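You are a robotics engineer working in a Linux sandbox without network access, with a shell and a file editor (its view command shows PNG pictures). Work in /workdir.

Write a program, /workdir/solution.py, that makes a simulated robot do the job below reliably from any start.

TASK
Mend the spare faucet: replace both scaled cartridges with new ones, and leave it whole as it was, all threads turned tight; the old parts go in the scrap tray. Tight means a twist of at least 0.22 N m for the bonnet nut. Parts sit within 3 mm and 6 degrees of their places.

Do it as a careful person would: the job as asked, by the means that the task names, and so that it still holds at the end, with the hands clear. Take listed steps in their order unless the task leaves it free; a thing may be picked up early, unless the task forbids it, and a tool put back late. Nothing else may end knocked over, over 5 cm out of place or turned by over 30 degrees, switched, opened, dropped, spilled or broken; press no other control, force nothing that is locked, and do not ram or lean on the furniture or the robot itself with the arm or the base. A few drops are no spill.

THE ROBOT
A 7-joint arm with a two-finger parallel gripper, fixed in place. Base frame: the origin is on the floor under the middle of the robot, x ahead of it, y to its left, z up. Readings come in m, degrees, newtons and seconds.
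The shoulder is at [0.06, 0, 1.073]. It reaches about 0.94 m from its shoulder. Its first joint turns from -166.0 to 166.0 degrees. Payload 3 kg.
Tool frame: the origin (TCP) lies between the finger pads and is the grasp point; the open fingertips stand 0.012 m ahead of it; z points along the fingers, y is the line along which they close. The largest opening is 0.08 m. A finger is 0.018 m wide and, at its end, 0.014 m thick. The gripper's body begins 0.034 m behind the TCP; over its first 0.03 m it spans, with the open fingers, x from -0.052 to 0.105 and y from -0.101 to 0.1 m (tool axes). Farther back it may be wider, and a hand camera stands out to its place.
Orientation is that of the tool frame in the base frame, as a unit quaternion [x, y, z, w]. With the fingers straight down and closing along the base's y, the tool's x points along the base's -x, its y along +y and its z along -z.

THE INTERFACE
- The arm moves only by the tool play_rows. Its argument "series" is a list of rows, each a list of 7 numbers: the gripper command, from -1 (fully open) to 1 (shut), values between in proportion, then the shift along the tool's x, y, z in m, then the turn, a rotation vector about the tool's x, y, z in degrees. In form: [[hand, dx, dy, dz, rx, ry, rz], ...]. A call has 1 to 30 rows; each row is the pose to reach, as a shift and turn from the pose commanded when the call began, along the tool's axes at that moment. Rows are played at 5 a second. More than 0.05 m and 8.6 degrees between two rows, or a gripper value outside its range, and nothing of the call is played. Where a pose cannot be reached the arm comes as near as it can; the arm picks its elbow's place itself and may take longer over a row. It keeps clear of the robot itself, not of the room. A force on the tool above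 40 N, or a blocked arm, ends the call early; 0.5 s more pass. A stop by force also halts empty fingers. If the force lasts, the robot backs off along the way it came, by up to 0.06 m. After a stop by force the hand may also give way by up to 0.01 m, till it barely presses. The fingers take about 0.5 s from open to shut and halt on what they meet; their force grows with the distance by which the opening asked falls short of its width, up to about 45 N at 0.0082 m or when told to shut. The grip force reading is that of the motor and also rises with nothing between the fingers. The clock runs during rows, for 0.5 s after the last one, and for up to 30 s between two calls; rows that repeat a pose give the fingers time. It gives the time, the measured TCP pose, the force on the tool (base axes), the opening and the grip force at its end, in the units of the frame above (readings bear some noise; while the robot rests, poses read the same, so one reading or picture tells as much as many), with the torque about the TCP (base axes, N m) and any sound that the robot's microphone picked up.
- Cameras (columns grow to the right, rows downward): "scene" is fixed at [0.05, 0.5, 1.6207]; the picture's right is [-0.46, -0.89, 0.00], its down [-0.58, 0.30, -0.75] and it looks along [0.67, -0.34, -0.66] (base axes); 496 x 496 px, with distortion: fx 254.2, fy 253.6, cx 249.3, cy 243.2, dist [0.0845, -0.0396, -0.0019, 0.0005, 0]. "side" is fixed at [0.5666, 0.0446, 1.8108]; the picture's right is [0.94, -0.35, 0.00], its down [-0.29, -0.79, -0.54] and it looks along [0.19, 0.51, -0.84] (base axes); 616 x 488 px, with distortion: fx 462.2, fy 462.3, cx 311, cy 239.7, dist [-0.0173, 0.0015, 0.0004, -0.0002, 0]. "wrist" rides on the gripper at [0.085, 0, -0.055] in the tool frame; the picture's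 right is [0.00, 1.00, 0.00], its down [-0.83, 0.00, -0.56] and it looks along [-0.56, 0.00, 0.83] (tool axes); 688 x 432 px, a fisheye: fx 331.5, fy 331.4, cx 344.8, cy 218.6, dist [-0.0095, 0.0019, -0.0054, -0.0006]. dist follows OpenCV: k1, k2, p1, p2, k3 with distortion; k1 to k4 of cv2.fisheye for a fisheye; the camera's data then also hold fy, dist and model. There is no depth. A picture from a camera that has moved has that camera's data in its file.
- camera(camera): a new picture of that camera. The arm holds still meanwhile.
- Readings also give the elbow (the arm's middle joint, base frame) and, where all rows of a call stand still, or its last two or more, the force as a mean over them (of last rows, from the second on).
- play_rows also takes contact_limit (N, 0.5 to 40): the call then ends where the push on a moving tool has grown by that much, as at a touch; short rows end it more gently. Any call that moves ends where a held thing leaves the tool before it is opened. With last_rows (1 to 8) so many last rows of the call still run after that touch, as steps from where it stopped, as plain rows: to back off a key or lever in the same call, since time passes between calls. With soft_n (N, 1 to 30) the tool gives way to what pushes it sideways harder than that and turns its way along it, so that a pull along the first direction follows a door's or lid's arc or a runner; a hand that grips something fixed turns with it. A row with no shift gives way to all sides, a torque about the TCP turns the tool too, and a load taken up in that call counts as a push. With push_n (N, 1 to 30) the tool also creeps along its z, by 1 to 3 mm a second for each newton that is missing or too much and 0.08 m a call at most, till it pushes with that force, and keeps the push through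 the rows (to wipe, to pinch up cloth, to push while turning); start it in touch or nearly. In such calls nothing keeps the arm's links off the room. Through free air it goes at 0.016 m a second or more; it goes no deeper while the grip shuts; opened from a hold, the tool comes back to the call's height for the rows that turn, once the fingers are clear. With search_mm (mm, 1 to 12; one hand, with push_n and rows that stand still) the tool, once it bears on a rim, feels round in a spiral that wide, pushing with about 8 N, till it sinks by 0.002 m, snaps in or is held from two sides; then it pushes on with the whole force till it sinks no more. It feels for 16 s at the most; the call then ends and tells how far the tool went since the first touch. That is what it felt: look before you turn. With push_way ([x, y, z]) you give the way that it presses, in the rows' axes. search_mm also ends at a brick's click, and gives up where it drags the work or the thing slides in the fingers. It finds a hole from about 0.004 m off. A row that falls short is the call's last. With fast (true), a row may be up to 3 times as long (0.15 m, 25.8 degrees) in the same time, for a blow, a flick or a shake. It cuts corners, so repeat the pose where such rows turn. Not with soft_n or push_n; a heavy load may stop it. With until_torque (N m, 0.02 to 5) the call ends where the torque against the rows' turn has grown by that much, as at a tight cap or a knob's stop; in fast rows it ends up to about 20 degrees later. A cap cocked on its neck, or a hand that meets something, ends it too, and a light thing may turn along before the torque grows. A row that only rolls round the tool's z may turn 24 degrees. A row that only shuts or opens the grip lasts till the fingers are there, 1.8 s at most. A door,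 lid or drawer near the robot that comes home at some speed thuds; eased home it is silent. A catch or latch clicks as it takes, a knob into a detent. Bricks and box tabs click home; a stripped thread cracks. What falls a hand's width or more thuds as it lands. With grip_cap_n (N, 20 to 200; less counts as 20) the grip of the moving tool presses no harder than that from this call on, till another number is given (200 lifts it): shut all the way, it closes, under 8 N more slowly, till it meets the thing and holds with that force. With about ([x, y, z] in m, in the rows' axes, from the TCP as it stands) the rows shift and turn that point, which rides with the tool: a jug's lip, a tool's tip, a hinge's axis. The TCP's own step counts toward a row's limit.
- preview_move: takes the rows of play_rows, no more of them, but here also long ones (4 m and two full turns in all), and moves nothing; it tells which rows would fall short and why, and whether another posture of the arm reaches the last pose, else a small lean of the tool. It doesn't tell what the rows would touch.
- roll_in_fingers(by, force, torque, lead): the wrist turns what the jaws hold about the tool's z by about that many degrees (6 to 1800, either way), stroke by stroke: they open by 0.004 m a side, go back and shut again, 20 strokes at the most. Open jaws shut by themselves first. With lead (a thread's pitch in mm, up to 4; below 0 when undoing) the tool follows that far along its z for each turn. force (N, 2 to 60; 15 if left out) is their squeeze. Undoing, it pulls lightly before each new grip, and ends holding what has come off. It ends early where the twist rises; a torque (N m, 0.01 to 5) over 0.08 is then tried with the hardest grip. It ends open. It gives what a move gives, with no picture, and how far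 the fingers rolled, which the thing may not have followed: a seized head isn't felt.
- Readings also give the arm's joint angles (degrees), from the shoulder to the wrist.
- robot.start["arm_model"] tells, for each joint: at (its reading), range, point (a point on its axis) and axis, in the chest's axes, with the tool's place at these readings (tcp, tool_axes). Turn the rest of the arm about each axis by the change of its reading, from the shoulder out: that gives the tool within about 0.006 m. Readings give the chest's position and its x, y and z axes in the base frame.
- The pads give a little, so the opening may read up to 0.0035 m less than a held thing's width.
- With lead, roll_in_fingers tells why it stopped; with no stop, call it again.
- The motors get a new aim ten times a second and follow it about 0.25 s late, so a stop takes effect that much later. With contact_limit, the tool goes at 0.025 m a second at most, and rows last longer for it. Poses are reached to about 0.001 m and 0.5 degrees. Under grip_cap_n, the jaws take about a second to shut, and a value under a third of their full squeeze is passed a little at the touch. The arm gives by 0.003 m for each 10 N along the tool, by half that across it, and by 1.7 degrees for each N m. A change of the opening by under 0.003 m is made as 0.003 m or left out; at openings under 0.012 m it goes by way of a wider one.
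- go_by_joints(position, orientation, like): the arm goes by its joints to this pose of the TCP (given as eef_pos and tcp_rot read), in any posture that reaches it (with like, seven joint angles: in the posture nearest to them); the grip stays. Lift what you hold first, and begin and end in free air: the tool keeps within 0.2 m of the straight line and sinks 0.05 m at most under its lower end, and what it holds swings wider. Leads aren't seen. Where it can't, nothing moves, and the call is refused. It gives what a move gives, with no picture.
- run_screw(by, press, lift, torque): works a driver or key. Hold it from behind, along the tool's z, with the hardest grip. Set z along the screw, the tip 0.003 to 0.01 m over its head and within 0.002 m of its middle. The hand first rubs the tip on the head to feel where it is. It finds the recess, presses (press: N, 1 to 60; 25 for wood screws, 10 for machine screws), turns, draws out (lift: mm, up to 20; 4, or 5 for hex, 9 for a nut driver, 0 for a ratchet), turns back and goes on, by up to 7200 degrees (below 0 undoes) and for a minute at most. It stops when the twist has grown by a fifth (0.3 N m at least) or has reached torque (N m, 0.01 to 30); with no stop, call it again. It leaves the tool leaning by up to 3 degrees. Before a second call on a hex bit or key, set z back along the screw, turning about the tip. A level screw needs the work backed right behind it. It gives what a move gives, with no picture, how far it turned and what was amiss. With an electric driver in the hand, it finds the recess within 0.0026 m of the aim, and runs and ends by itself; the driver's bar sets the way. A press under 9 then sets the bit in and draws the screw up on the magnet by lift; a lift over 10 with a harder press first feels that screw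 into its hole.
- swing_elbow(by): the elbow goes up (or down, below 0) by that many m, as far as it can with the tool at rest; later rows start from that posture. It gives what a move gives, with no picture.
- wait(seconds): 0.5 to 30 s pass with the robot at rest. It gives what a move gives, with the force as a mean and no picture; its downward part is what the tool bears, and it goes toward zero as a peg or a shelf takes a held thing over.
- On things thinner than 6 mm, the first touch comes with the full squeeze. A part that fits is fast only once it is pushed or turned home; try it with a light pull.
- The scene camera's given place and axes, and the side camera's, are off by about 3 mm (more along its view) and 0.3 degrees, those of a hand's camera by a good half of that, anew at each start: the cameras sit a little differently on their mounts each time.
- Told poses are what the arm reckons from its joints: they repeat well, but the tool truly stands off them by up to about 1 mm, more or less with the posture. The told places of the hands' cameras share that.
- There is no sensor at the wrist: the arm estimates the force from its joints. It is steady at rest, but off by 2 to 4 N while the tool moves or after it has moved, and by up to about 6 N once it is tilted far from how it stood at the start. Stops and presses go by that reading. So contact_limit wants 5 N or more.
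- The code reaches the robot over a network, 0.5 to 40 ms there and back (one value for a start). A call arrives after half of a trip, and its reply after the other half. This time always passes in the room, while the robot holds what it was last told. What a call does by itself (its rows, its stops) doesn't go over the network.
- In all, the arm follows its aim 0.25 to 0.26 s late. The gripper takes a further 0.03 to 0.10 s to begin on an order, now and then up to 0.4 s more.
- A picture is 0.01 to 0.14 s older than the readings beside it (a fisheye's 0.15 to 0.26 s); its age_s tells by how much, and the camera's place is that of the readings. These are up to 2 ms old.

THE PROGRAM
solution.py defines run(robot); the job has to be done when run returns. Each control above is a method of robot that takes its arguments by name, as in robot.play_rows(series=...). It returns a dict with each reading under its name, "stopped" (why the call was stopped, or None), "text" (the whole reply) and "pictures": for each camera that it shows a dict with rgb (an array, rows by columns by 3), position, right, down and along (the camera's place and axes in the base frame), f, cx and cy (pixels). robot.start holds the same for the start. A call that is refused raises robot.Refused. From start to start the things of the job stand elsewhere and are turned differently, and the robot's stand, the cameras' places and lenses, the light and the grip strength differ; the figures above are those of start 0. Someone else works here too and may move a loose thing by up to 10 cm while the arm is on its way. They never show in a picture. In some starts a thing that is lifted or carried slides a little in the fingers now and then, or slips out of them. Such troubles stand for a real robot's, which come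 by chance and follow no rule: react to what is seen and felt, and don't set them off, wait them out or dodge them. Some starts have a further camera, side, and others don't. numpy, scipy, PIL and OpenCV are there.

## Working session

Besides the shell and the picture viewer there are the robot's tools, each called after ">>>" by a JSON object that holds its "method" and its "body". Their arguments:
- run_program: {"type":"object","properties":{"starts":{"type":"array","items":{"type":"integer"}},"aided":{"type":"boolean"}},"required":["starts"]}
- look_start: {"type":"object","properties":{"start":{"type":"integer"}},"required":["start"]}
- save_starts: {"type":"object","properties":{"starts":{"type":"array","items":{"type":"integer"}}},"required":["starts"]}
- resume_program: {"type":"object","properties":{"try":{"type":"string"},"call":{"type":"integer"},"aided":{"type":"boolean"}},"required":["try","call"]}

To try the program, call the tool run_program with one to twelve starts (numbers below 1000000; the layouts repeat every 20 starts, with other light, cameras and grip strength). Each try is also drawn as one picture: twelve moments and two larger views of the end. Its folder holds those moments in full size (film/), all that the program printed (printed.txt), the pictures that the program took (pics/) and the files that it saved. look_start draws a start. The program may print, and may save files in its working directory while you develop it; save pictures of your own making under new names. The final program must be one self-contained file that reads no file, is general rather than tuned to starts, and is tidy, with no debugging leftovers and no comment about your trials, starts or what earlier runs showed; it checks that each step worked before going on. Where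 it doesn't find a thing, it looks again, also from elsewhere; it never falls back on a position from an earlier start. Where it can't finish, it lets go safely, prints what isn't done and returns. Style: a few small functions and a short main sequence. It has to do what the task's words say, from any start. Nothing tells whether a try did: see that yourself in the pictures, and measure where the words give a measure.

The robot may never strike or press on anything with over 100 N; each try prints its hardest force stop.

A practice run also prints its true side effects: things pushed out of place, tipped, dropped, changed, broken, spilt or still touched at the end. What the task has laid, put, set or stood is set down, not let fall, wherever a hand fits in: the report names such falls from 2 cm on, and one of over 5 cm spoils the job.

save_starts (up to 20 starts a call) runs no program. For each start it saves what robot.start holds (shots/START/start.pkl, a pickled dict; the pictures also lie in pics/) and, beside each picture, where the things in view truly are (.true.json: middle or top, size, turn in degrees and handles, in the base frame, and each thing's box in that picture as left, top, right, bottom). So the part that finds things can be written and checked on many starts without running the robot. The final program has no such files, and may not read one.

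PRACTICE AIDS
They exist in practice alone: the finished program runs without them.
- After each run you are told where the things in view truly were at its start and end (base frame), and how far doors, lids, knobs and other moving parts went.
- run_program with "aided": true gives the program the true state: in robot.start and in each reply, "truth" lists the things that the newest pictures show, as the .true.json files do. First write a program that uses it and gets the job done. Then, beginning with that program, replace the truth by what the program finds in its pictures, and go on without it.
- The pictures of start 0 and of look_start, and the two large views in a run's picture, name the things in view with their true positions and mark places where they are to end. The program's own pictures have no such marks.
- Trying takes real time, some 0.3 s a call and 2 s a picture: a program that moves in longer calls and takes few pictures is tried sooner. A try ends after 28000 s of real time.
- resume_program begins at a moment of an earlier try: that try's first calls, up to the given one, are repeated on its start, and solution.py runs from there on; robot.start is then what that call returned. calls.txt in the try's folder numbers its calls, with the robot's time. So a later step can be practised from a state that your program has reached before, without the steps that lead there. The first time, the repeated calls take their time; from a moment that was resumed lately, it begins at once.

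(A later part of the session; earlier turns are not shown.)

```bash
cd /workdir; cat src/h_fitter.py src/i_main.py
```

```text
# ----------------------------------------------------------------- handling

class Fitter:
    """Takes parts, carries them and puts them down or on."""

    def __init__(self, arm, bench):
        self.arm, self.bench, self.hold = arm, bench, None

    @property
    def carrying(self):
        return self.hold is not None and self.hold.part not in self.bench.parts and self.arm.width > 0.004

    def travel(self, pose):
        load, step = (self.hold.points(), 0.015) if self.hold else (np.zeros((0, 3)), 0.03)
        self.arm.move(*self.bench.route(self.arm.pose, within_reach(pose), self.arm.width, load), step=step)

    def hover_height(self, foot):
        return max(part.bar[3] for part in self.bench.stack(foot)) + HOVER

    def locate(self, part, view):
        """Correct the pose of a part and of those stacked with it; tells whether it was about right."""
        stack = self.bench.stack(part.foot)
        seen = stack[0] if part.shape.slender else part     # a cartridge can lean in its valve
        reach = 0.03 if part.shape in (SLEEVE, *TRIMS) else 0.015
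        pose, match = fit(self.bench.look_of(seen), [view], seen.pose, reach)
        shift = pose - seen.pose
        say('see', seen.shape.name, pose, 'moved', shift[:2] * 1000, 'match', match, terr(part.shape, pose[:3]))
        if match < seen.shape.match or lacks_cap(seen.shape, [view], pose):
            raise Trouble(f"the {part.shape.name} is not where it should be")
        for other in stack:
            other.foot, other.heading = other.foot + shift[:3], other.heading + shift[3]
        return np.linalg.norm(shift[:2]) < 0.005 and abs(shift[3]) < 6

    def grasp(self, part, yaw=None):
        """Look at a part from close by, and shut the fingers on it."""
        arm, shape = self.arm, part.shape
        SPY.tag = 'grasp ' + shape.name  # DBG
        for _ in range(3):
            grip = part.foot + shape.grip * MM * UP
            pose, room = self.bench.grip_for(part) if yaw is None else (np.r_[grip, yaw, 0], TIGHT)
            say('grip', shape.name, pose, room, 'part', part.pose)
            if not room:
                raise Trouble(f"the hand has no room at the {shape.name}")
            arm.grip(part.opening(pose[3]))
            self.travel(np.r_[pose[:2], self.hover_height(part.foot), pose[3:]])
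            before = part.pose
            if self.locate(part, arm.look()):
                break
        pose = pose + part.pose - before
        arm.settle(np.r_[pose[:2], arm.at[2] - 0.008, pose[3:]])
        if not any(arm.sink_to(pose, 8) < 0.0035 for _ in range(2)):
            raise Trouble(f"the fingers did not get down to the {shape.name}")
        arm.grip(0)
        if arm.width < min(shape.width * MM, shape.length) - 0.004:
            raise Trouble(f"the fingers missed the {shape.name}")
        if arm.width > part.opening(pose[3]) - GAPE + (0.006 if part.tilt or shape.slender else 0.0015):
            raise Trouble(f"the fingers caught more than the {shape.name}")
        self.hold, part.yaw = Hold(part, arm.pose, arm.width), pose[3]

    def check_hold(self):
        """See that the part is still in the fingers, and how; gives the picture."""
        if not self.carrying:
            raise Trouble("the part slipped out of the fingers")
        if abs(self.arm.width - self.hold.width) > 0.0025:
            self.hold.width = self.arm.width
            raise Trouble("the part has shifted in the fingers")
        view = self.arm.look()
        say('nominal', self.hold.middle * 1000, self.hold.lean, terr(self.hold.shape, self.arm.at + self.arm.axes @ self.hold.middle - self.hold.shape.length / 2 * UP))
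        self.hold.correct(view, self.arm.pose)
        return view

    def unscrew(self, nut):
        """Undo the nut stroke by stroke, until it follows a light pull."""
        arm = self.arm
        yaw, angle = self.bench.stroke_for(nut.foot)
        say('stroke', yaw, angle)
        self.grasp(nut, yaw)
        SPY.tag = 'unscrew'  # DBG
        for turned in range(angle, 1800, angle):
            arm.roll(-angle, -angle * PITCH, step=7 if turned == angle else 22)
            if turned > THREAD - 80:
                height = arm.at[2]
                arm.roll(0, -0.004)
                if arm.at[2] > height + 0.003:
                    return
                arm.roll(0, 0.004)
            arm.regrip(angle)
        raise Trouble("the nut does not come off")

    def work_loose(self, cartridge):
        """Twist a cartridge to and fro while drawing it up, so that its seals let go before the faucet lifts."""
        arm = self.arm
        yaw, angle = self.bench.stroke_for(cartridge.foot)
        self.grasp(cartridge, yaw)
        SPY.tag = 'loosen'  # DBG
        self.hold.doubtful = cartridge.shape is NEW     # it only comes out again if it went in askew
        clear, half = arm.at[2] + 0.019, min(angle / 2, 22)
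        for _ in range(8):
            turns = np.array([half, 2 * half, half, 0] * 4)
            arm.move(np.r_[arm.at, yaw, 0])
            arm.play([[0, 0, 0, -0.0006 * i, 0, 0, -turn] for i, turn in enumerate(turns, 1)], contact_limit=10)
            if arm.at[2] > clear:
                return
        raise Trouble(f"the {cartridge.shape.name} is stuck")

    def take(self, part):
        """Get a part off its place and draw it straight up, clear of what it sat on."""
        arm, fitted = self.arm, self.bench.fitted(part)
        if fitted and part.shape is NUT:
            self.unscrew(part)
        elif fitted and part.shape.slender:
            self.work_loose(part)
        else:
            self.grasp(part)
        SPY.tag = 'lift ' + part.shape.name  # DBG
        if all(arm.go(arm.pose + pull * RISE, contact_limit=35) or arm.reply["wrist_force"][2] < -10
               for pull in (0.012, 0.005)):
            arm.go(arm.pose - 0.017 * RISE, contact_limit=30)
            raise Trouble(f"the {part.shape.name} is stuck")
        self.bench.parts.remove(part)
        self.draw_up(part.foot)
        self.check_hold()

    def draw_up(self, place):
        """Raise the held part straight up, clear of a place and of what stands on it."""
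        pose = self.arm.pose
        top = max([place[2] + 0.018, *[other.bar[3] for other in self.bench.stack(place)]])
        height = self.hold.over(np.r_[pose[:2], top + 0.014, pose[3:]])[2]
        self.arm.move(np.r_[pose[:2], max(height, pose[2]), pose[3:]], step=0.015)

    def lower(self, spot, force, beyond=0.008):
        """Go down until the held part bears, or a little beyond a spot; gives how far it is above the spot."""
        arm, pose = self.arm, self.hold.over(spot)
        lowest = np.r_[pose[:2], max(pose[2] - beyond, self.bench.floor + lowest_grip(pose[4]) - 0.006), pose[3:]]
        arm.settle(np.r_[pose[:2], arm.at[2] - 0.012, pose[3:]])
        for _ in range(3):
            before = arm.at[2]
            arm.sink_to(lowest, force)
            if arm.at[2] < pose[2] + 0.003 or arm.at[2] > before - 0.001 or arm.reply["wrist_force"][2] > force / 2:
                break
        say('gap', (arm.at - pose[:3]) * 1000)
        return arm.at[2] - pose[2]

    def release(self, foot, tilt=0):
        """Let the held part go, and draw the hand up off it."""
        arm, part = self.arm, self.hold.part
        arm.grip(self.hold.opening)
        part.turned += arm.yaw - part.yaw
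        part.foot, part.heading, part.tilt = foot, arm.yaw + self.hold.swivel + 180 * (tilt < 0), abs(tilt)
        self.hold, part.yaw, part.missed, part.astray = None, arm.yaw, (), False
        self.bench.parts.append(part)
        arm.move(np.r_[arm.at[:2], self.hover_height(foot), arm.yaw, arm.lean], step=0.015)

    def set_down(self, free, near):
        """Set the held part on a free place; tries elsewhere unless it bears at the counter's height."""
        hold, gaps = self.hold, []
        SPY.tag = 'set ' + hold.shape.name  # DBG
        for _ in range(4):
            spot = self.bench.spot_for(hold, free, near, self.arm.yaw)
            self.travel(hold.over(spot) + (HOVER + 0.005) * RISE)
            self.check_hold()
            tilt, spot[4], tip = hold.setting()
            gap = self.lower(spot, 5, 0.04)
            slid = any(abs(gap - other) < 0.002 for other in gaps)      # it bears as early in another place
            if self.arm.reply["stopped"] and (gap < 0.006 or slid):
                self.release(spot[:3] + hold.shape.drift(tilt, tip) * pointing(spot[3], 90), tilt)
                return self.locate(hold.part, self.arm.look())
            gaps.append(gap)
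            self.arm.move(hold.over(spot) + 0.06 * RISE)
            free = free & (np.linalg.norm(PLACES - spot[:2], axis=2) > 0.025)
        raise Trouble(f"the {hold.shape.name} does not get down to the counter")

    def park(self, valve):
        """Set the held part down close by; the nut, which rolls easily, away from the counter's edge."""
        near = np.r_[(self.arm.at if self.hold.doubtful else valve.foot)[:2], self.bench.floor]
        self.set_down(self.bench.free(self.bench.parts), near + 0.07 * self.bench.back * (self.hold.shape is NUT))

    def right(self, valve, suits):
        """Set the held part down and take it again, until it is upright at a lean of the hand that suits."""
        part = self.hold.part
        for _ in range(7):
            if not self.hold.doubtful and suits(self.hold.lean):
                return
            self.park(valve)
            self.take(part)
        raise Trouble(f"the {part.shape.name} does not come upright")

    def scrap(self, valve):
        """Stand the held part in the tray, after a look that the tray is still there."""
        bench = self.bench
        self.right(valve, lambda lean: abs(lean) < 17)
        SPY.tag = 'tray'  # DBG
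        inside = (depth_inside(bench.tray) > 0.006) & (relief([part.bar for part in bench.parts]) == 0)
        middle = np.r_[PLACES[bench.tray].mean(0), bench.floor + TRAY_FLOOR]
        spot = bench.spot_for(self.hold, inside, middle, self.arm.yaw)
        self.travel(self.hold.over(spot) + 0.085 * RISE)
        if not bench.shows_tray(self.check_hold(), spot):
            raise Trouble("the scrap tray is not where it was")
        self.set_down(inside, middle)

    def seat_on(self, valve):
        return np.r_[valve.foot[:2], self.bench.floor + self.hold.shape.seat * MM]

    def offer(self, valve, yaw, force, play):
        """Bring the held part over a valve and lower it on, until it is within some play of its seat."""
        arm, hold = self.arm, self.hold
        SPY.tag = 'offer ' + hold.shape.name  # DBG
        for nudge in [0] if hold.shape in TRIMS else [0, 0, 0.002, -0.002]:     # a miss pushes a knob off its sleeve
            for _ in range(3):
                self.travel(hold.over(np.r_[valve.foot[:2], self.hover_height(valve.foot), yaw, hold.lean]))
                if self.locate(self.bench.stack(valve.foot)[-1], self.check_hold()):
                    break
            if hold.doubtful:
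                raise Trouble(f"the {hold.shape.name} has slid in the fingers")
            spot = np.r_[self.seat_on(valve) + nudge * hand_axes(yaw)[:, 0], yaw, hold.lean]
            gap = self.lower(spot, force)
            if play < gap < 0.014 and abs(hold.lean) < 2:
                arm.feel_in()
                say('felt', (arm.pose - hold.over(spot))[:3] * 1000)
                gap = arm.at[2] - hold.over(spot)[2] - 0.002    # it may hang a little lower than it seems to
            if gap < play:
                return
            arm.move(np.r_[arm.at[:2], hold.over(spot)[2] + 0.05, arm.yaw, arm.lean])
        raise Trouble(f"the {hold.shape.name} does not go on")

    def push_on(self, valve):
        """Set the held part on a valve, turned as it was at the start, and press it home with the fingertips."""
        def grip(lean):
            return self.bench.grip_for(Part(shape, seat, yaw=part.yaw - part.turned), [lean])
        arm, part, shape, seat = self.arm, self.hold.part, self.hold.shape, self.seat_on(valve)
        self.right(valve, lambda lean: abs(lean) < 2 or abs(lean) < 32 and grip(lean)[1] >= FAIR)
        pose, _ = grip(self.hold.lean)
        self.offer(valve, pose[3], 8, 0.0205 if shape is NEW else 0.004)
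        SPY.tag = 'push'  # DBG
        home = self.hold.over(np.r_[seat, pose[3:]])[2]
        if shape is NEW:
            arm.press(arm.at[2] - home, 22)
        self.release(self.seat_on(valve) + max(arm.at[2] - home, 0) * UP)
        if shape is SLEEVE:
            return
        if abs(arm.lean) > 2:
            self.travel(np.r_[part.foot[:2], self.hover_height(part.foot), self.bench.grip_for(part, [0])[0][3:]])
        length = shape.length + (0 if shape is NEW else 0.0022)
        for force in (25, 29, 29):
            proud = feel_top(arm, part.foot + length * UP, force) - length - seat[2]
            say('top', shape.name, proud)
            part.foot = np.r_[part.foot[:2], seat[2] + max(proud, 0)]
            if -0.003 < proud < 0.0012:
                return
        raise Trouble(f"the {shape.name} is not home")

    def wind_up(self, idle, last_yaw):
        """Turn on in small steps, past a corner if the fingers slip; tells whether the nut bore the full twist."""
        arm, twists = self.arm, [0]
        while len(twists) < 18 and arm.yaw > last_yaw:
            arm.roll(2)
            twists.append(arm.reply["moment"][2] - idle)
            if np.mean(twists[-2:]) > FULL_TWIST or twists[-1] > 1.4 * FULL_TWIST:
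                say('wind', idle, np.array(twists[1:]), 'tight')
                arm.roll(-1)
                return True
        say('wind', idle, np.array(twists[1:]))
        return False

    def screw_on(self, valve):
        """Set the held nut on its thread, run it down and tighten it."""
        arm = self.arm
        self.right(valve, lambda lean: abs(lean) < 2)
        yaw, angle = self.bench.stroke_for(valve.foot)
        self.offer(valve, yaw + angle, 6, 0.0075)
        SPY.tag = 'screw'  # DBG
        turned, tight, idle = 0, False, []
        while not tight and turned < 1800:
            if turned:
                height = self.seat_on(valve)[2] + NUT.grip * MM + max(THREAD - turned, 0) * PITCH
                arm.regrip(arm.yaw - yaw - angle, np.clip(arm.at[2] - height - 0.001, 0, 0.003))
            idle.append(arm.reply["moment"][2])
            start, near = arm.yaw, turned + angle > THREAD - 100
            turn = start - yaw - 8 * near
            stopped = arm.roll(turn, turn * PITCH, step=5 if near else 22, until_torque=0.25 if near else 0.45)
            tight = stopped and self.wind_up(np.median(idle), yaw)
            turned += max(start - arm.yaw, 1)
        say('turned', turned, arm.reply['moment'])
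        self.release(self.seat_on(valve))
        if not tight or turned < THREAD - 360:
            raise Trouble("the nut did not run down its thread")

    # ------------------------------------------------------- after a trouble

    def let_go(self, valve):
        """Get the hand free: park what it carries, or open it and draw it up."""
        arm = self.arm
        if self.carrying:
            at_valve = np.linalg.norm((arm.at - valve.foot)[:2]) < 0.03
            self.draw_up(valve.foot if at_valve else np.r_[arm.at[:2], self.bench.floor])
            return self.park(valve)
        self.hold = None
        arm.grip(max(arm.opening, arm.width + GAPE))
        arm.move(arm.pose + 0.04 * RISE, step=0.015)

    def make_room(self, part, valve):
        """Set aside what is in the way of a stray part, or draw that into the open with the fingertips."""
        arm, bench = self.arm, self.bench
        for other in bench.in_the_way(part):
            self.shift(other, self.park, valve)
        if bench.fitted(part) or bench.grip_for(part)[1] >= (TIGHT if part.misses_at(part.foot) else SCANT):
            return
        start, end, room = bench.drag_for(part)
        say('drag', start, end, room)
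        SPY.tag = 'drag'  # DBG
        if room:
            arm.grip(0)
            self.travel(start + HOVER * RISE)
            arm.sink_to(start - 0.006 * RISE, 6)
            arm.go(np.r_[end[:2], arm.at[2] - 0.001, end[3:]], step=0.003, contact_limit=14)
            part.foot = part.foot + (arm.at - start[:3]) * (1 - UP)
            arm.move(arm.pose + HOVER * RISE)

    def keep_knob(self):
        """Take note that the sleeve has slipped out from under its knob, which the fingers have caught."""
        sleeve, knob = self.hold.part.split()
        self.bench.parts.append(sleeve)
        knob.foot = self.arm.at - np.clip(self.arm.at[2] - knob.foot[2], 0.016, 0.03) * UP
        self.hold = Hold(knob, self.arm.pose, self.arm.width)

    def find(self, part, views, earlier, valve):
        """Put a missing part on the chart where the pictures show it; tells whether they do."""
        bench = self.bench
        pose = bench.whereabouts(part, views, earlier, valve)
        if pose is None:
            return False
        rests = np.array([HOLDER_FLOOR, TRAY_FLOOR * bench.tray[cells(pose)], part.shape.seat * MM])
        levels = np.r_[bench.floor + rests, pose[2]]
        plays = [0.002 * (part.shape is NEW and not pose[4]), 0.006, 0.002, 1]
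        part.foot = np.r_[pose[:2], levels[(np.abs(levels - pose[2]) < plays).argmax()]]
        part.heading, part.tilt, part.astray = *pose[3:], True
        bench.parts.append(part)
        return True

    def recover(self, part, valve):
        """Get the hand free, look the bench over again and find the part, or its pieces."""
        arm, bench = self.arm, self.bench
        SPY.tag = 'recover'  # DBG
        toward = np.clip(arm.at - bench.stations[-1, :3], -0.1, 0.1) * [1, 1, 0]
        part.missed += (arm.pose,) * (part in bench.parts)
        if self.carrying and self.hold.shape in TRIMS and arm.width < KNOB.width * MM + 0.0012:
            self.keep_knob()
        self.let_go(valve)
        views = look_from(arm, bench.stations, self.travel)
        earlier = [View(picture, arm.mount) for picture in bench.pictures]
        bench.parts = [other for other in bench.parts if other not in (part, *part.pieces)]
        if part.shape in TRIMS and not part.pieces:     # the knob may no longer be in the middle of the sleeve
            if self.find(part, views, earlier, valve):
                bench.parts[-1:] = part.split()
            else:
                part.split()
        missing = [lost for lost in part.pieces[::-1] or [part]
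                   if lost not in bench.parts and not self.find(lost, views, earlier, valve)]
        if missing:
            some = np.flatnonzero(bench.room(bench.stations + upright(toward), 0.08, bench.parts) >= GOOD)
            more = look_from(arm, bench.stations[some] + upright(toward), self.travel)
            missing = [lost for lost in missing if not self.find(lost, more, [earlier[i] for i in some], valve)]
        if missing:
            for piece in part.pieces:
                if piece.astray and piece not in missing:
                    self.shift(piece, self.park, valve)     # it may hide the other
            raise Trouble(f"the {missing[0].shape.name} is nowhere to be seen")
        bench.chart(views, surface_points(views[:HIGH]))

    def shift(self, part, put, valve):
        """Take a part and put it down or on; after a trouble, find it and try again."""
        for attempt in range(8):
            try:
                if attempt:
                    self.recover(part, valve)
                if part.pieces or part.shape is OLD and self.bench.tray[cells(part.foot)]:
                    break
                if part.astray:
                    self.make_room(part, valve)
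                self.take(part)
                return put(valve)
            except Trouble as trouble:
                say('TROUBLE', SPY.tag, trouble)
                print(f"Trouble with the {part.shape.name}: {trouble}.")
        else:
            raise Trouble(f"the {part.shape.name} could not be dealt with")
        for piece in part.pieces:
            self.shift(piece, put, valve)


# ------------------------------------------------------------------ the job

def mend(fitter, valve):
    """Replace the cartridge of one valve, and put that side together again."""
    _, old, nut, trim = fitter.bench.stack(valve.foot)
    fitter.shift(trim, fitter.park, valve)
    fitter.shift(nut, fitter.park, valve)
    fitter.shift(old, fitter.scrap, valve)
    *in_the_way, new = fitter.bench.spares_to_take(valve)
    for spare in in_the_way:
        fitter.shift(spare, fitter.park, valve)
    fitter.shift(new, fitter.push_on, valve)
    fitter.shift(nut, fitter.screw_on, valve)
    fitter.shift(trim, fitter.push_on, valve)


def stand_clear(arm):
    """Set down whatever the fingers still hold, and draw the hand up."""
    if arm.opening == 0 and arm.width > 0.004:
        arm.go(arm.pose - 0.2 * RISE, contact_limit=6)
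        arm.grip(arm.width + GAPE)
    arm.go(arm.pose + 0.06 * RISE, contact_limit=10)


def run(robot):
    arm, undone = Arm(robot), list(SIDES)
    try:
        fitter = Fitter(arm, get_bearings(arm))
        for valve in fitter.bench.valves[::-1]:
            mend(fitter, valve)
            undone.pop()
        print("Both cartridges are replaced.")
    except (Trouble, robot.Refused) as trouble:
        print(f"Not mended: the {' and the '.join(undone)} side, because {trouble}.")
    stand_clear(arm)
```

```bash
cd /workdir; cat src/f_bench.py
```

```text
# ------------------------------------------------------ room for the hand

NO_ROOM, SCANT, TIGHT, FAIR, GOOD, AMPLE = range(6)
MARGINS = (0.002, 0.002, 0.006, 0.011, 0.018)
ROOM_WORTH = np.array([-99, -4, 0, 1.8, 2.6, 2.8])
BLUR = 0.007            # by which the chart makes things wider
HOVER = 0.028
LEANS = range(-30, 70, 5)
GAPE = 0.013            # how much wider than a part the fingers open
CAMERA = np.array([0.085, 0.0, -0.055])


def box(x, y, z):
    """Points on the faces of a box, given in mm."""
    points = grid(*[np.linspace(low, high, int(np.ceil((high - low) / step)) + 1)
                    for (low, high), step in zip((x, y, z), (9, 9, 20))])
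    return MM * points[((points == points.min(0)) | (points == points.max(0))).any(1)]


def ball(radius, count):
    """Points on the lower half of a ball."""
    down, turn = np.arange(0.5, count) / count, 2.4 * np.arange(count)
    out = np.sqrt(1 - down ** 2)
    return radius * np.c_[out * np.cos(turn), out * np.sin(turn), -down]


FINGER = np.vstack([box((-10, 10), (0, 14), (-8, 12)), box((-10, 10), (0, 26), (-34, -16))])
HAND = np.vstack([box((-22, 22), (-102, 102), (-54, -34)), box((-32, 32), (-102, 102), (-90, -62)),
                  box((-54, -20), (-25, 25), (-100, -40)), box((68, 108), (-18, 18), (-88, -46)),
                  box((32, 68), (-12, 12), (-88, -64)),
                  *[ball(0.055, 60) * [1, 1, -1] - z * UP for z in (0.14, 0.18, 0.22, 0.27)]])
# Balls that fill the forearm: how far back from the wrist, how far out to its left, and their radius.
FOREARM_BALLS = ((0, 0, 0.065), (0.06, 0, 0.065), (0.12, 0, 0.065), (0.18, 0, 0.065),
                 (0, 0.075, 0.065), (0.07, 0.08, 0.05), (0.13, 0.06, 0.055))


def lowest_grip(lean):
    """The height at which leaning fingers just keep off the counter."""
    return 0.0035 + FINGERTIP * np.cos(np.radians(lean)) + 0.01 * np.abs(np.sin(np.radians(lean)))


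def hand_points(poses, opening, load=np.zeros((0, 3))):
    """Points on the fingers, their load, the hand, the wrist and the forearm, for many poses."""
    finger = FINGER + [0, opening / 2, 0]
    axes = hand_axes(poses[:, 3], poses[:, 4])
    hand = poses[:, None, :3] + np.vstack([HAND, load, finger, finger * [1, -1, 1]]) @ np.swapaxes(axes, 1, 2)
    joint, back = wrist(poses)
    left = unit(np.cross(axes[..., 2], back))
    arm = [(joint + far * back + out * left)[:, None] + ball(radius, 50) for far, out, radius in FOREARM_BALLS]
    return np.concatenate([hand, *arm], 1)


@dataclass(eq=False)
class Part:
    """A part at rest: standing (tilt 0), lying (90), upside down (180) or leaning between these."""
    shape: Shape
    foot: np.ndarray        # the place that it rests on
    heading: float = 0.0
    tilt: float = 0.0
    yaw: float = None       # of the hand that last held it there
    turned: float = 0.0     # since the start
    missed: tuple = ()      # poses of the hand at which taking it went wrong
    pieces: tuple = ()      # into which it has come apart
    astray: bool = False    # it is not where the hand left it

    @property
    def pose(self):
        return np.r_[self.foot, self.heading, self.tilt]

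    @property
    def middle(self):
        return self.foot + self.shape.rise(self.tilt) * UP

    @property
    def bar(self):
        half = pointing(self.heading, self.tilt) * self.shape.length / 2
        return self.middle - half, self.middle + half, self.shape.radius, 2 * self.middle[2] - self.foot[2]

    @property
    def usual_yaw(self):
        return bearing(self.foot) if self.yaw is None else self.yaw

    def misses_at(self, place):
        return [hand[3] for hand in self.missed if np.linalg.norm(hand[:2] - place[:2]) < 0.035]

    def split(self):
        """Make a knob and sleeve two parts."""
        knob = replace(self, shape=KNOBS[TRIMS.index(self.shape)], foot=self.foot + SLEEVE.length * UP)
        self.pieces = replace(self, shape=SLEEVE), knob
        return self.pieces

    def askew(self, yaw):
        """The angle between a lying part and the pads of a hand at this yaw."""
        return (self.tilt % 180 > 0) * ((self.heading - yaw + 90) % 180 - 90)

    def opening(self, yaw):
        """How wide a hand at this yaw opens for it."""
        turn = np.radians(abs(self.askew(yaw)))
        lying = np.sin(turn) * self.shape.length + np.cos(turn) * 2 * self.shape.radius
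        return min(GAPE + (lying if self.tilt % 180 else self.shape.width * MM), 0.08)

    def grips(self, leans):
        """The poses in which the hand could take it, in sets of one opening, and how far off centre they are."""
        shape = self.shape
        if self.tilt % 180 == 0:
            poses = grid(*(self.foot + shape.grip * MM * UP)[:, None], self.usual_yaw + span(300, 5), leans)
            yield poses, np.zeros(len(poses))
            return
        for turn in (0, 20) if self.tilt != 90 else (0, 20, 90) if shape.slender else (0, 20, 45, 70, 90):
            yaws = self.heading + np.unique(span(540, 180)[:, None] + [turn, -turn])
            alongs, aheads = ([23, -14, -26], [0]) if shape.slender and turn < 90 else ([0], span(5, 5))
            along, ahead, aside, up, yaw, lean = grid(alongs, aheads, span(4, 4), [0, 7], yaws, leans[::2]).T[..., None]
            forward = pointing(yaw[:, 0], 90)
            shifts = along * pointing(self.heading, 90) + ahead * forward + aside * np.cross(UP, forward)
            shifts = MM * shifts + np.maximum(shape.radius + up * MM, lowest_grip(lean)) * UP
            yield np.c_[self.foot + shifts, yaw, lean], (np.abs(ahead) / 5 + np.abs(aside) + up)[:, 0] * MM


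class Hold:
    """How a part sits in the fingers: its middle in the tool's axes, and the hand's lean at which it is upright."""

    def __init__(self, part, hand, width=0.0):
        self.part, self.shape, self.opening, self.width = part, part.shape, part.opening(hand[3]), width
        self.slid, self.doubtful = 0.0, False
        self.middle = (part.middle - hand[:3]) @ hand_axes(*hand[3:]) * [1, 0, 1]
        self.swivel = part.askew(hand[3]) * (abs(part.askew(hand[3])) > 30)     # less than that, the pads square it
        ahead = part.tilt % 180 and np.cos(np.radians(part.heading - hand[3] - self.swivel)) > 0
        self.lean = hand[4] + (-part.tilt if ahead else part.tilt)

    def points(self):
        """Points on the part's two ends, in the tool's axes."""
        end, half = ball(self.shape.radius, 30) * [1, 1, 0], self.shape.length / 2 * UP
        swivel = Rotation.from_euler("z", self.swivel, degrees=True)
        return self.middle + swivel.apply(np.vstack([end - half, end + half]) @ hand_axes(0, self.lean))

    def over(self, spots):
        """The hand's poses that have the part resting on spots, each a place with the hand's yaw and lean."""
        reach = self.shape.rise(spots[..., 4:] - self.lean) * UP - hand_axes(spots[..., 3], spots[..., 4]) @ self.middle
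        return spots + upright(reach)

    def setting(self):
        """The most upright tilt in which the part can be left, the hand's lean for it, and how far it then tips."""
        shape, tilts = self.shape, np.array([0, 90, -90, 180])
        exact = (self.lean + tilts + 180) % 360 - 180
        grip = shape.length / 2 - (hand_axes(0, self.lean) @ self.middle)[2]
        high = (tilts == 0) & (grip > 0.04)
        leans = np.clip(exact, np.where(high, -46, -31), np.where(high, 66, 45))
        topples = np.abs(tilts % 180 - np.degrees(np.arctan2(2 * shape.radius, shape.length)))
        leeway = np.clip(topples - 15, 6, 16 if shape in KNOBS else 36)     # a knob stands on its narrow hub
        risk = (np.abs(leans - exact) - leeway).clip(0) + 90 * (tilts % 180 == 0) * bool(self.swivel)
        risk += (lowest_grip(leans) - self.over(np.c_[np.zeros((4, 4)), leans])[:, 2]).clip(0) / MM
        best = np.argmin(np.abs(tilts) + 1000 * risk)
        return tilts[best], leans[best], (leans - exact)[best]

    def correct(self, view, hand):
        """Take note if the picture shows that the part has slid down or swung in the fingers."""
        def middles(slips):
            return hand_axes(hand[3], hand[4] - slips[:, 2]) @ self.middle + slips[:, :2] @ hand_axes(hand[3]).T[1:]

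        def score(slips):
            tilts = hand[4] - self.lean - slips[:, 2:]
            feet = hand[:3] + middles(slips) - self.shape.rise(tilts) * UP
            return edge_match(self.shape, [view], np.c_[feet, np.full(len(feet), hand[3]), tilts])
        if self.shape in TRIMS or self.swivel or abs(unit(self.middle - CAMERA) @ hand_axes(0, self.lean)[2]) > 0.83:
            return      # it is no rigid whole, or it shows end-on, behind the pads
        slips = grid([0.0], np.arange(-0.003, 0.024 if self.shape.slender else 0.016, 0.001), span(21, 3))
        likely = slips[(score(slips) - np.abs(slips) @ [0, 8, 0.008]).argmax()]
        slip, match = climb(score, likely, [0.0005, 0.0005, 1], 2)
        say('hang', self.shape.name, slip * [1000, 1000, 1], match)
        slip *= np.array([0, slip[1] > 0.0022, abs(slip[2]) > 5]) * (match > 0.3)
        if slip.any(): say('SLID')  # DBG
        self.middle = middles(slip[None])[0] @ hand_axes(*hand[3:])
        self.lean, self.slid = self.lean + slip[2], self.slid + slip[1]
        self.doubtful |= slip[2] != 0 or self.slid > 0.0045 or self.shape.slender and match < 0.17


class Bench:
    """What stands on the counter, and where."""

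    def __init__(self, feet, stations, views):
        """Chart the counter from the knobs' feet and the pictures taken at some stations."""
        self.floor, self.stations = feet[0, 2] - KNOB.seat * MM, stations
        self.pictures = [view.picture for view in views]
        self.parts = [Part(shape, np.r_[foot[:2], self.floor + shape.seat * MM])
                      for foot, trim in zip(feet, TRIMS) for shape in (BOSS, OLD, NUT, trim)]
        self.valves = [part for part in self.parts if part.shape is BOSS]
        away = depth_inside(relief(self.bars(self.parts)) == 0)
        self.around = (away < 0.3) & (np.linalg.norm(PLACES - SHOULDER[:2], axis=2) < 0.96)
        self.bare = bare_chart(views, self.floor, (away > 0.005) & (away < 0.05))
        found = self.standing_spares(views)
        for _ in self.valves:
            pose, match = self.best_of(found)
            say('spare', pose, match)
            if match < 0.15:
                raise Trouble("a new cartridge is not to be seen")
            self.parts.append(Part(NEW, pose[:3]))
        points = surface_points(views[:HIGH])
        tall = points[(points[:, 2] > self.floor + 0.09) & (np.abs(away[cells(points)] - 0.18) < 0.15)]
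        self.panel = Panel(tall, views[:HIGH], self.valves[0].foot, self.floor)
        self.clutter = np.inf
        self.chart(views, points)

    def chart(self, views, points):
        """Chart the tray, and the heights of all that is no part of the job."""
        self.tray = tray_chart(views[:HIGH], self.floor)
        away = depth_inside(relief(self.bars(self.parts)) == 0)
        clutter = self.floor + clutter_chart(points[self.panel.distance(points) > 0.02], self.floor) * (away > 0.012)
        clutter = np.where(away < 0.035, np.minimum(self.clutter, clutter), clutter)    # stereo smears a part's edges
        glass = search(partial(edge_match, GLASS_FOOT, views[:HIGH]), self.places(NEW, self.around & self.bare, 0))
        bowls = [Part(GLASS_BOWL, pose[:3]).bar for pose, match in glass if match > 0.5]
        self.clutter = np.maximum(clutter, relief(bowls))

    def places(self, shape, area, rise):
        """Upright poses, 5 mm apart, on the cells of an area where the faucet and the parts leave room for a shape."""
        taken = (relief([part.bar for part in self.parts]) > 0) | (relief(self.bars([])) > self.floor + rise + 0.004)
        room = depth_inside(~taken) > shape.kernel.radius - 0.004
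        places = PLACES[::2, ::2][(area & room)[::2, ::2]]
        return upright(np.c_[places, np.full(len(places), self.floor + rise)])

    def best_of(self, found):
        """The best of some finds, leaving out those where another part already is."""
        def vacant(pose):
            return all(np.linalg.norm((part.foot - pose[:3]) / [14, 14, 38]) > MM or self.fitted(part)
                       for part in self.parts)
        return max([item for item in found if vacant(item[0])], key=lambda item: item[1], default=(None, 0))

    def standing_spares(self, views):
        """Where new cartridges may stand, on the counter or in their holder, as (pose, match)."""
        options = (NEW, self.places(NEW, self.around, 0)), (IN_HOLDER, self.places(NEW, self.around, HOLDER_FLOOR))
        return [found for look, poses in options
                for found in search(partial(edge_match, look, views), poses, tint_match(look, views, poses))]

    def strays(self, shape, views, earlier):
        """Where a shape shows, at rest in any way, that the earlier pictures do not have there; as (pose, match)."""
        def score(poses, soft=False):
            return edge_match(shape, views, poses, soft) - edge_match(shape, earlier, poses, soft).clip(0)
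        places = [self.places(shape, self.around & ~self.bare, rise) for rise in (0.012, BOARD_TOP, DECK_TOP)]
        places = np.vstack([self.places(shape, self.around, 0), *places])
        tinted = shape in (NUT, OLD, NEW)
        places = likeliest(places, novelty(shape.kernel, views, earlier, places), 0.5, 8000 if tinted else 1500)
        if tinted:
            places = likeliest(places, tint_match(shape.kernel, views, places), 0.4, 1500)
        steps = {0: 360} if shape in TRIMS else {0: 360, 90: 15, 180: 360}
        steps.update({40: 30, 140: 30} if shape in (SLEEVE, *KNOBS) else {})
        rests = [(heading, tilt) for tilt, step in steps.items() for heading in range(0, 360, step)]
        poses = np.vstack([places + [0, 0, 0, *rest] for rest in rests])
        apart = ~relief([part.bar for part in self.parts])[cells(shape.spine(poses))].any(0)
        return search(score, poses, novelty(shape, views, earlier, poses) * apart, 0.003)

    def whereabouts(self, part, views, earlier, valve):
        """The pose of a missing part, if it shows: where it was, on the valve, or anywhere else."""
        shape = part.shape
        seats = np.r_[valve.foot[:2], self.floor + shape.seat * MM, 0, 0] + np.outer(np.arange(0, 0.025, 0.002), RISE)
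        found = search(partial(edge_match, shape, views), seats, play=0.001)
        found += [fit(self.look_of(part), views, part.pose, 0.004)] * (not self.fitted(part))
        found += self.strays(shape, views, earlier)
        found += self.standing_spares(views) if shape is NEW else []
        say('found', shape.name, *[np.r_[pose, match] for pose, match in sorted(found, key=lambda item: -item[1])[:4]])
        return self.best_of([(pose, match - 0.08 * len(part.misses_at(pose))) for pose, match in found
                             if match > shape.match and not lacks_cap(shape, views, pose)])[0]

    def shows_tray(self, view, spot):
        """Whether a picture shows the tray's floor around a spot."""
        around = self.tray & (np.linalg.norm(PLACES - spot[:2], axis=2) < 0.025)
        say('tray', has_tint(level_view(view, spot[2])[around][:, 1:], PALE_ORANGE).mean())
        return has_tint(level_view(view, spot[2])[around][:, 1:], PALE_ORANGE).mean() > 0.5

    def look_of(self, part):
        raised = abs(part.foot[2] - self.floor - HOLDER_FLOOR) < 0.001
        return IN_HOLDER if part.shape is NEW and raised and not part.tilt else part.shape

    def stack(self, place):
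        """The parts at one place, from the bottom up."""
        return [part for part in self.parts if np.linalg.norm((part.foot - place)[:2]) < 0.006]

    def fitted(self, part):
        return not part.tilt and any(other in self.valves for other in self.stack(part.foot))

    def spares(self):
        """The new cartridges that are not fitted yet."""
        return [part for part in self.parts if part.shape is NEW and not self.fitted(part)]

    @property
    def back(self):
        """The level direction away from the spout's end."""
        return np.cross(unit(self.valves[1].foot - self.valves[0].foot), UP)

    def bars(self, parts):
        """The faucet's board, deck and spout, and the given parts."""
        def slab(length, width, top):
            rows = middle + np.outer(np.linspace(0.008 - width, width - 0.008, 8), back)
            half = (length - 0.008) * np.cross(UP, back)
            return [(row - half, row + half, 0.008, self.floor + top) for row in rows]
        middle, back = np.mean([valve.foot for valve in self.valves], 0), self.back
        spout = (middle, middle, 0.02, self.floor + 0.075), (middle, middle - 0.105 * back, 0.013, self.floor + 0.118)
        return [*slab(0.125, 0.055, BOARD_TOP), *slab(0.102, 0.028, DECK_TOP), *spout, *[part.bar for part in parts]]

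    def heights(self, parts, blur=0.0):
        return np.maximum(cv2.erode(self.clutter, disc(blur)), relief(self.bars(parts)))

    def apart_from(self, place):
        return [part for part in self.parts if part not in self.stack(place)]

    def room(self, poses, opening, parts):
        """The hand's room at each pose among the given parts; scant if it is there only without the chart's blur."""
        heights = self.heights(parts)
        charts = [self.heights(parts, BLUR), *[cv2.dilate(heights, disc(margin)) + 0.003 for margin in MARGINS[1:]]]
        room = np.zeros(len(poses), int)
        tried = np.flatnonzero(reachable(poses))
        for some in np.array_split(tried, len(tried) // 200 + 1):
            points = hand_points(poses[some], opening)
            i, j = cells(points)
            aside = self.panel.distance(points).min(1)
            room[some] = sum((points[..., 2] > chart[i, j]).all(1) & (aside > margin + 0.003)
                             for chart, margin in zip(charts, MARGINS))
        return room

    def porch(self, poses, opening):
        """The poses, shifted out from under the instruction board."""
        return np.c_[poses[:, :3] + self.panel.sidestep(hand_points(poses, opening)), poses[:, 3:]]

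    def access(self, poses, opening, parts):
        """The least room at each pose and on the way out from it."""
        room = self.room(poses, opening, parts)
        some = np.flatnonzero(room)
        raised = poses[some] + 0.04 * RISE
        for way_out in (raised, self.porch(raised, opening)):
            room[some] = np.minimum(room[some], self.room(way_out, opening, parts))
        return room

    def hidden(self, tops, poses, parts):
        """Whether something keeps the wrist camera from seeing the top of a part, from just above each pose."""
        hands = poses[..., :3] * (1 - UP) + (tops + HOVER) * UP
        sight = np.linspace(hands + hand_axes(poses[..., 3], poses[..., 4]) @ CAMERA, tops - 0.005 * UP, 25)
        return (sight[..., 2] < self.heights(parts, BLUR)[cells(sight)]).any(0)

    def grip_for(self, part, leans=LEANS, among=None):
        """The pose in which the hand takes a part best, and the room that it has."""
        sets, offsets = zip(*part.grips(leans[1:] if part.tilt else leans))
        others = self.apart_from(part.foot)
        room = np.concatenate([self.access(some, part.opening(some[0, 3]), among or others) for some in sets])
        roomy = room >= min(room.max(), SCANT)
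        poses, offsets, room = np.vstack(sets)[roomy], np.concatenate(offsets)[roomy], room[roomy]
        change, lean = np.abs(poses[:, 3:] - [part.usual_yaw, 0]).T
        merit = ROOM_WORTH[room] - change / 200 - 5 * self.hidden(2 * part.middle - part.foot, poses, others)
        merit -= 2 * sum(np.abs(poses[:, 3] - yaw) < 30 for yaw in part.misses_at(part.foot))
        if part.tilt and room.any():
            tilt, later, tip = np.abs([Hold(part, pose).setting() for pose in poses]).T
            merit -= tilt / 15 + tip / 30 + (lean + later) / np.where(tilt < part.tilt, 100, 35)
            merit -= np.abs(part.askew(poses[:, 3])) / 60 + 120 * offsets
        else:
            merit -= lean / 40 + (3 if part.shape is NUT else 0.6) * (lean > 0)
            merit -= 0.5 * (change > 0) * (part.yaw is not None)
        return poses[merit.argmax()], room[merit.argmax()]

    def in_the_way(self, part):
        """The loose part, if any, that stands on another, or that should be set aside to give the hand room there."""
        on_top = [other for other in self.stack(part.foot) if other.foot[2] > part.foot[2] + 0.03]
        if on_top:
            return on_top
        others, room = self.apart_from(part.foot), self.grip_for(part)[1]
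        if room >= TIGHT:
            return []
        loose = [other for other in others if not (self.fitted(other) or other.astray or other.shape is OLD)]
        gains = [min(self.grip_for(part, among=[*{*others} - {other}])[1], self.grip_for(other)[1]) for other in loose]
        return [loose[np.argmax(gains)]] if max(gains, default=0) > room else []

    def spares_to_take(self, valve):
        """The spare to fit at a bare valve, preceded by the other if that has to be set aside first."""
        spares = sorted(self.spares(), key=lambda part: np.linalg.norm(part.foot - valve.foot))
        if len(spares) == 1:
            return spares
        fixed = [part for part in self.parts if part not in spares]
        later = [*self.valves, Part(TRIM, valve.foot)]
        plans = []
        for first, second in (spares, spares[::-1]):
            now = min(self.grip_for(first)[1], GOOD)
            plans += [(min(now, self.grip_for(second, among=later)[1]), [first]),
                      (min(now, self.grip_for(second, among=fixed)[1]) - 0.9, [first, second])]
        return max(plans, key=lambda plan: plan[0])[1]

    def stroke_for(self, valve):
        """The lowest yaw and the angle of the widest stroke in which the hand keeps clear at a valve's nut."""
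        at = np.r_[valve[:2], self.floor + (NUT.seat + NUT.grip) * MM]
        yaws = bearing(at) + np.arange(-90, 186, 3)
        room = self.room(grid(*at[:, None], yaws, [0]), NUT.width * MM + GAPE, self.apart_from(valve))
        for angle in range(84, 20, -3):
            least = np.lib.stride_tricks.sliding_window_view(room, angle // 3 + 1).min(1)
            if least.max() >= (FAIR if angle > 40 else TIGHT):
                return yaws[least.argmax()], angle
        raise Trouble("the hand has no room to turn the nut")

    def free(self, parts):
        """The bare counter around the faucet; farther off, a wall or the floor can look the same."""
        things = cv2.erode(self.clutter, disc(0.005)) > self.floor + 0.012
        near = depth_inside(relief(self.bars([])) == 0) < 0.19
        return self.bare & near & ~things & ~self.tray & (relief(self.bars(parts)) == 0)

    def drag_for(self, part):
        """The poses between which the shut fingers, set on a part, draw it to a more open place; and their room."""
        others, radius = self.apart_from(part.foot), part.shape.radius
        shifts = grid(span(0.06, 0.005), span(0.06, 0.005), [0], [0], [0])
        spare = depth_inside(self.free(others))[cells(part.shape.spine(part.pose + shifts))].min(0) - radius
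        shift = shifts[(np.minimum(spare, 0.02) - 0.2 * np.abs(np.linalg.norm(shifts, axis=1) - 0.04)).argmax()]
        rim, yaw, lean = grid([0, 0.6 * radius * (part.tilt % 180 == 0)], bearing(part.foot) + span(190, 10), LEANS).T
        to_wrist = rim[:, None] * pointing(yaw, 90) + 0.009 * pointing(yaw, lean - 90)
        at = 2 * part.middle - part.foot + np.sign(lean)[:, None] * to_wrist + FINGERTIP * pointing(yaw, lean)
        starts = np.c_[at, yaw, lean]
        room = np.min([self.access(starts + share * shift, 0, others) for share in (0, 0.5, 1)], 0)
        best = (ROOM_WORTH[room] - np.abs(lean) / 60 - 50 * rim).argmax()
        return starts[best], starts[best] + shift, room[best]

    def needed(self, places, shape):
        """Whether a part at each place would be in the way of the arm when it takes a spare or a stray part."""
        needed = np.zeros(len(places), bool)
        for spare in {*self.spares(), *[part for part in self.parts if part.astray]}:
            bulky = [part for part in self.apart_from(spare.foot) if part.shape in (BOSS, *TRIMS)]
            pose, _ = self.grip_for(spare, among=bulky)
            points = hand_points(pose[None], spare.opening(pose[3]))[0]
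            low = points[points[:, 2] < self.floor + max(shape.length + 0.02, 0.07)]
            needed |= cKDTree(low[:, :2]).query(places)[0] < shape.radius + 0.02
        return needed

    def ease(self, hold, spots):
        """What spots, by place and yaw, are worth for setting a part down and for taking it up in a better hold."""
        def worth(poses):
            return ROOM_WORTH[self.access(poses.reshape(-1, 5), hold.opening, self.parts)].reshape(poses.shape[:2])
        tilt, lean, _ = hold.setting()
        poses = hold.over(spots)
        down = worth(poses) - 5 * self.hidden(spots[..., :3] + 2 * hold.shape.rise(tilt) * UP, poses, self.parts)
        if not tilt and abs(lean) < 5:
            return down
        again = spots * [1, 1, 1, 1, 0] + [0, 0, 0, hold.swivel + 180 * (tilt < 0), 0]
        if tilt % 180:
            stem = hold.shape.slender * 0.023 * pointing(again[..., 3], 90)
            again += upright(stem + max(hold.shape.radius, lowest_grip(45)) * UP)
            ways = [(-180, -25), (180, -25), (0, 45), (-360, 45), (0, 0), (-180, 0)]
        else:
            again += hold.shape.grip * MM * RISE
            ways = [(0, -25 if tilt else 0)]
        up = np.max([worth(again + [0, 0, 0, *way]) - 9 * (tilt and not way[1]) for way in ways], 0)
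        return np.clip(up if tilt % 180 else up.max(1, keepdims=True), down - 14, down)

    def spot_for(self, hold, free, near, yaw):
        """A free place for a held part near another, with the yaw and lean of the hand that sets it there."""
        shape, (tilt, lean, tip) = hold.shape, hold.setting()
        size = shape.radius + abs(shape.drift(tilt, tip)) + 0.007 * (tilt % 180 > 0)
        spare = depth_inside(free) - size
        places = PLACES[::3, ::3][spare[::3, ::3] > 0.003]
        worth = 110 * np.minimum(spare[cells(places)], 0.02) - 14 * np.linalg.norm(places - near[:2], axis=1)
        worth -= 2 * self.needed(places, shape)
        if abs(tilt) == hold.part.tilt > 0:     # where it lay, no better hold was to be had
            worth -= 8 * (np.linalg.norm(places - hold.part.foot[:2], axis=1) < 0.05)
        turns, best, most = span(270, 15), None, -40
        for first in range(0, len(places), 300):
            picks = np.argsort(-worth)[first:first + 300]
            spots = grid(np.zeros(len(picks)), [0], [near[2]], yaw + turns, [lean]).reshape(len(picks), -1, 5)
            spots[..., :2] = places[picks, None]
            rests = spots * [1, 1, 1, 1, 0] + [0, 0, 0, hold.swivel, tilt]
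            ease = np.where(spare[cells(shape.spine(rests))].min(0) > 0.003, self.ease(hold, spots), -99)
            merit = worth[picks, None] + 0.7 * ease - np.abs(turns) / 150
            if merit.max() > most:
                best, most = spots.reshape(-1, 5)[merit.argmax()], merit.max()
                chosen = ease.ravel()[merit.argmax()]  # DBG
            if ease.max() >= ROOM_WORTH[TIGHT]:
                break
        if best is None:
            raise Trouble(f"there is no free place for the {shape.name}")
        say('spot', shape.name, best, 'room', int(np.searchsorted(ROOM_WORTH, chosen + 0.01)) - 1, 'tilt', tilt)
        return best

    def route(self, start, end, opening, load):
        """A short and low path between two poses on which the hand and its load keep clear."""
        heights = cv2.dilate(self.heights(self.parts), disc(0.008))

        def effort(path):
            return np.linalg.norm(np.diff([start, *path], axis=0)[:, :3], axis=1).sum() / 2 + 0.005 * len(path)

        def hazard(path):
            steps = np.vstack([np.linspace(a, b, 2 + int(np.linalg.norm((b - a) / [0.01, 0.01, 0.01, 5, 5])))
                               for a, b in zip([start, *path], path)])
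            points = hand_points(steps, opening, load)
            over, aside = (points[..., 2] - heights[cells(points)]).min(1), self.panel.distance(points).min(1)
            return (0.014 - over).clip(0).sum() + 3 * (0.012 - aside).clip(0).sum() + 0.03 * (~supple(steps)).sum()

        out, back = self.porch(np.array([start, end]), opening)
        inward = np.r_[0.1 * square_to(SHOULDER - (start + end)[:3] / 2, UP), 0, 0]
        turns = [[], [np.r_[out[:3], end[3:]]], [np.r_[back[:3], start[3:]]]]
        turns += [[np.r_[(p + inward)[:3], start[3:]], np.r_[(p + inward)[:3], end[3:]]] for p in (out, back)]
        paths = [[end]]
        for rise in np.arange(0, 0.25, 0.015):
            height = min(start[2], end[2]) + rise
            for vias in turns:
                corners = [(out, start[2]), *[(p, 0) for p in vias], (back, end[2])]
                level = [np.r_[p[:2], max(height, low), p[3:]] for p, low in corners]
                paths.append([out, *map(within_reach, level), back, end])
        best = np.inf, None
        for path in sorted(paths, key=effort):
            if effort(path) < best[0]:
                best = min(best, (effort(path) + 4 * hazard(path), path), key=lambda item: item[0])
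        if hazard(best[1]) > 0.01: say('hazard', hazard(best[1]))  # DBG
        return best[1]
```

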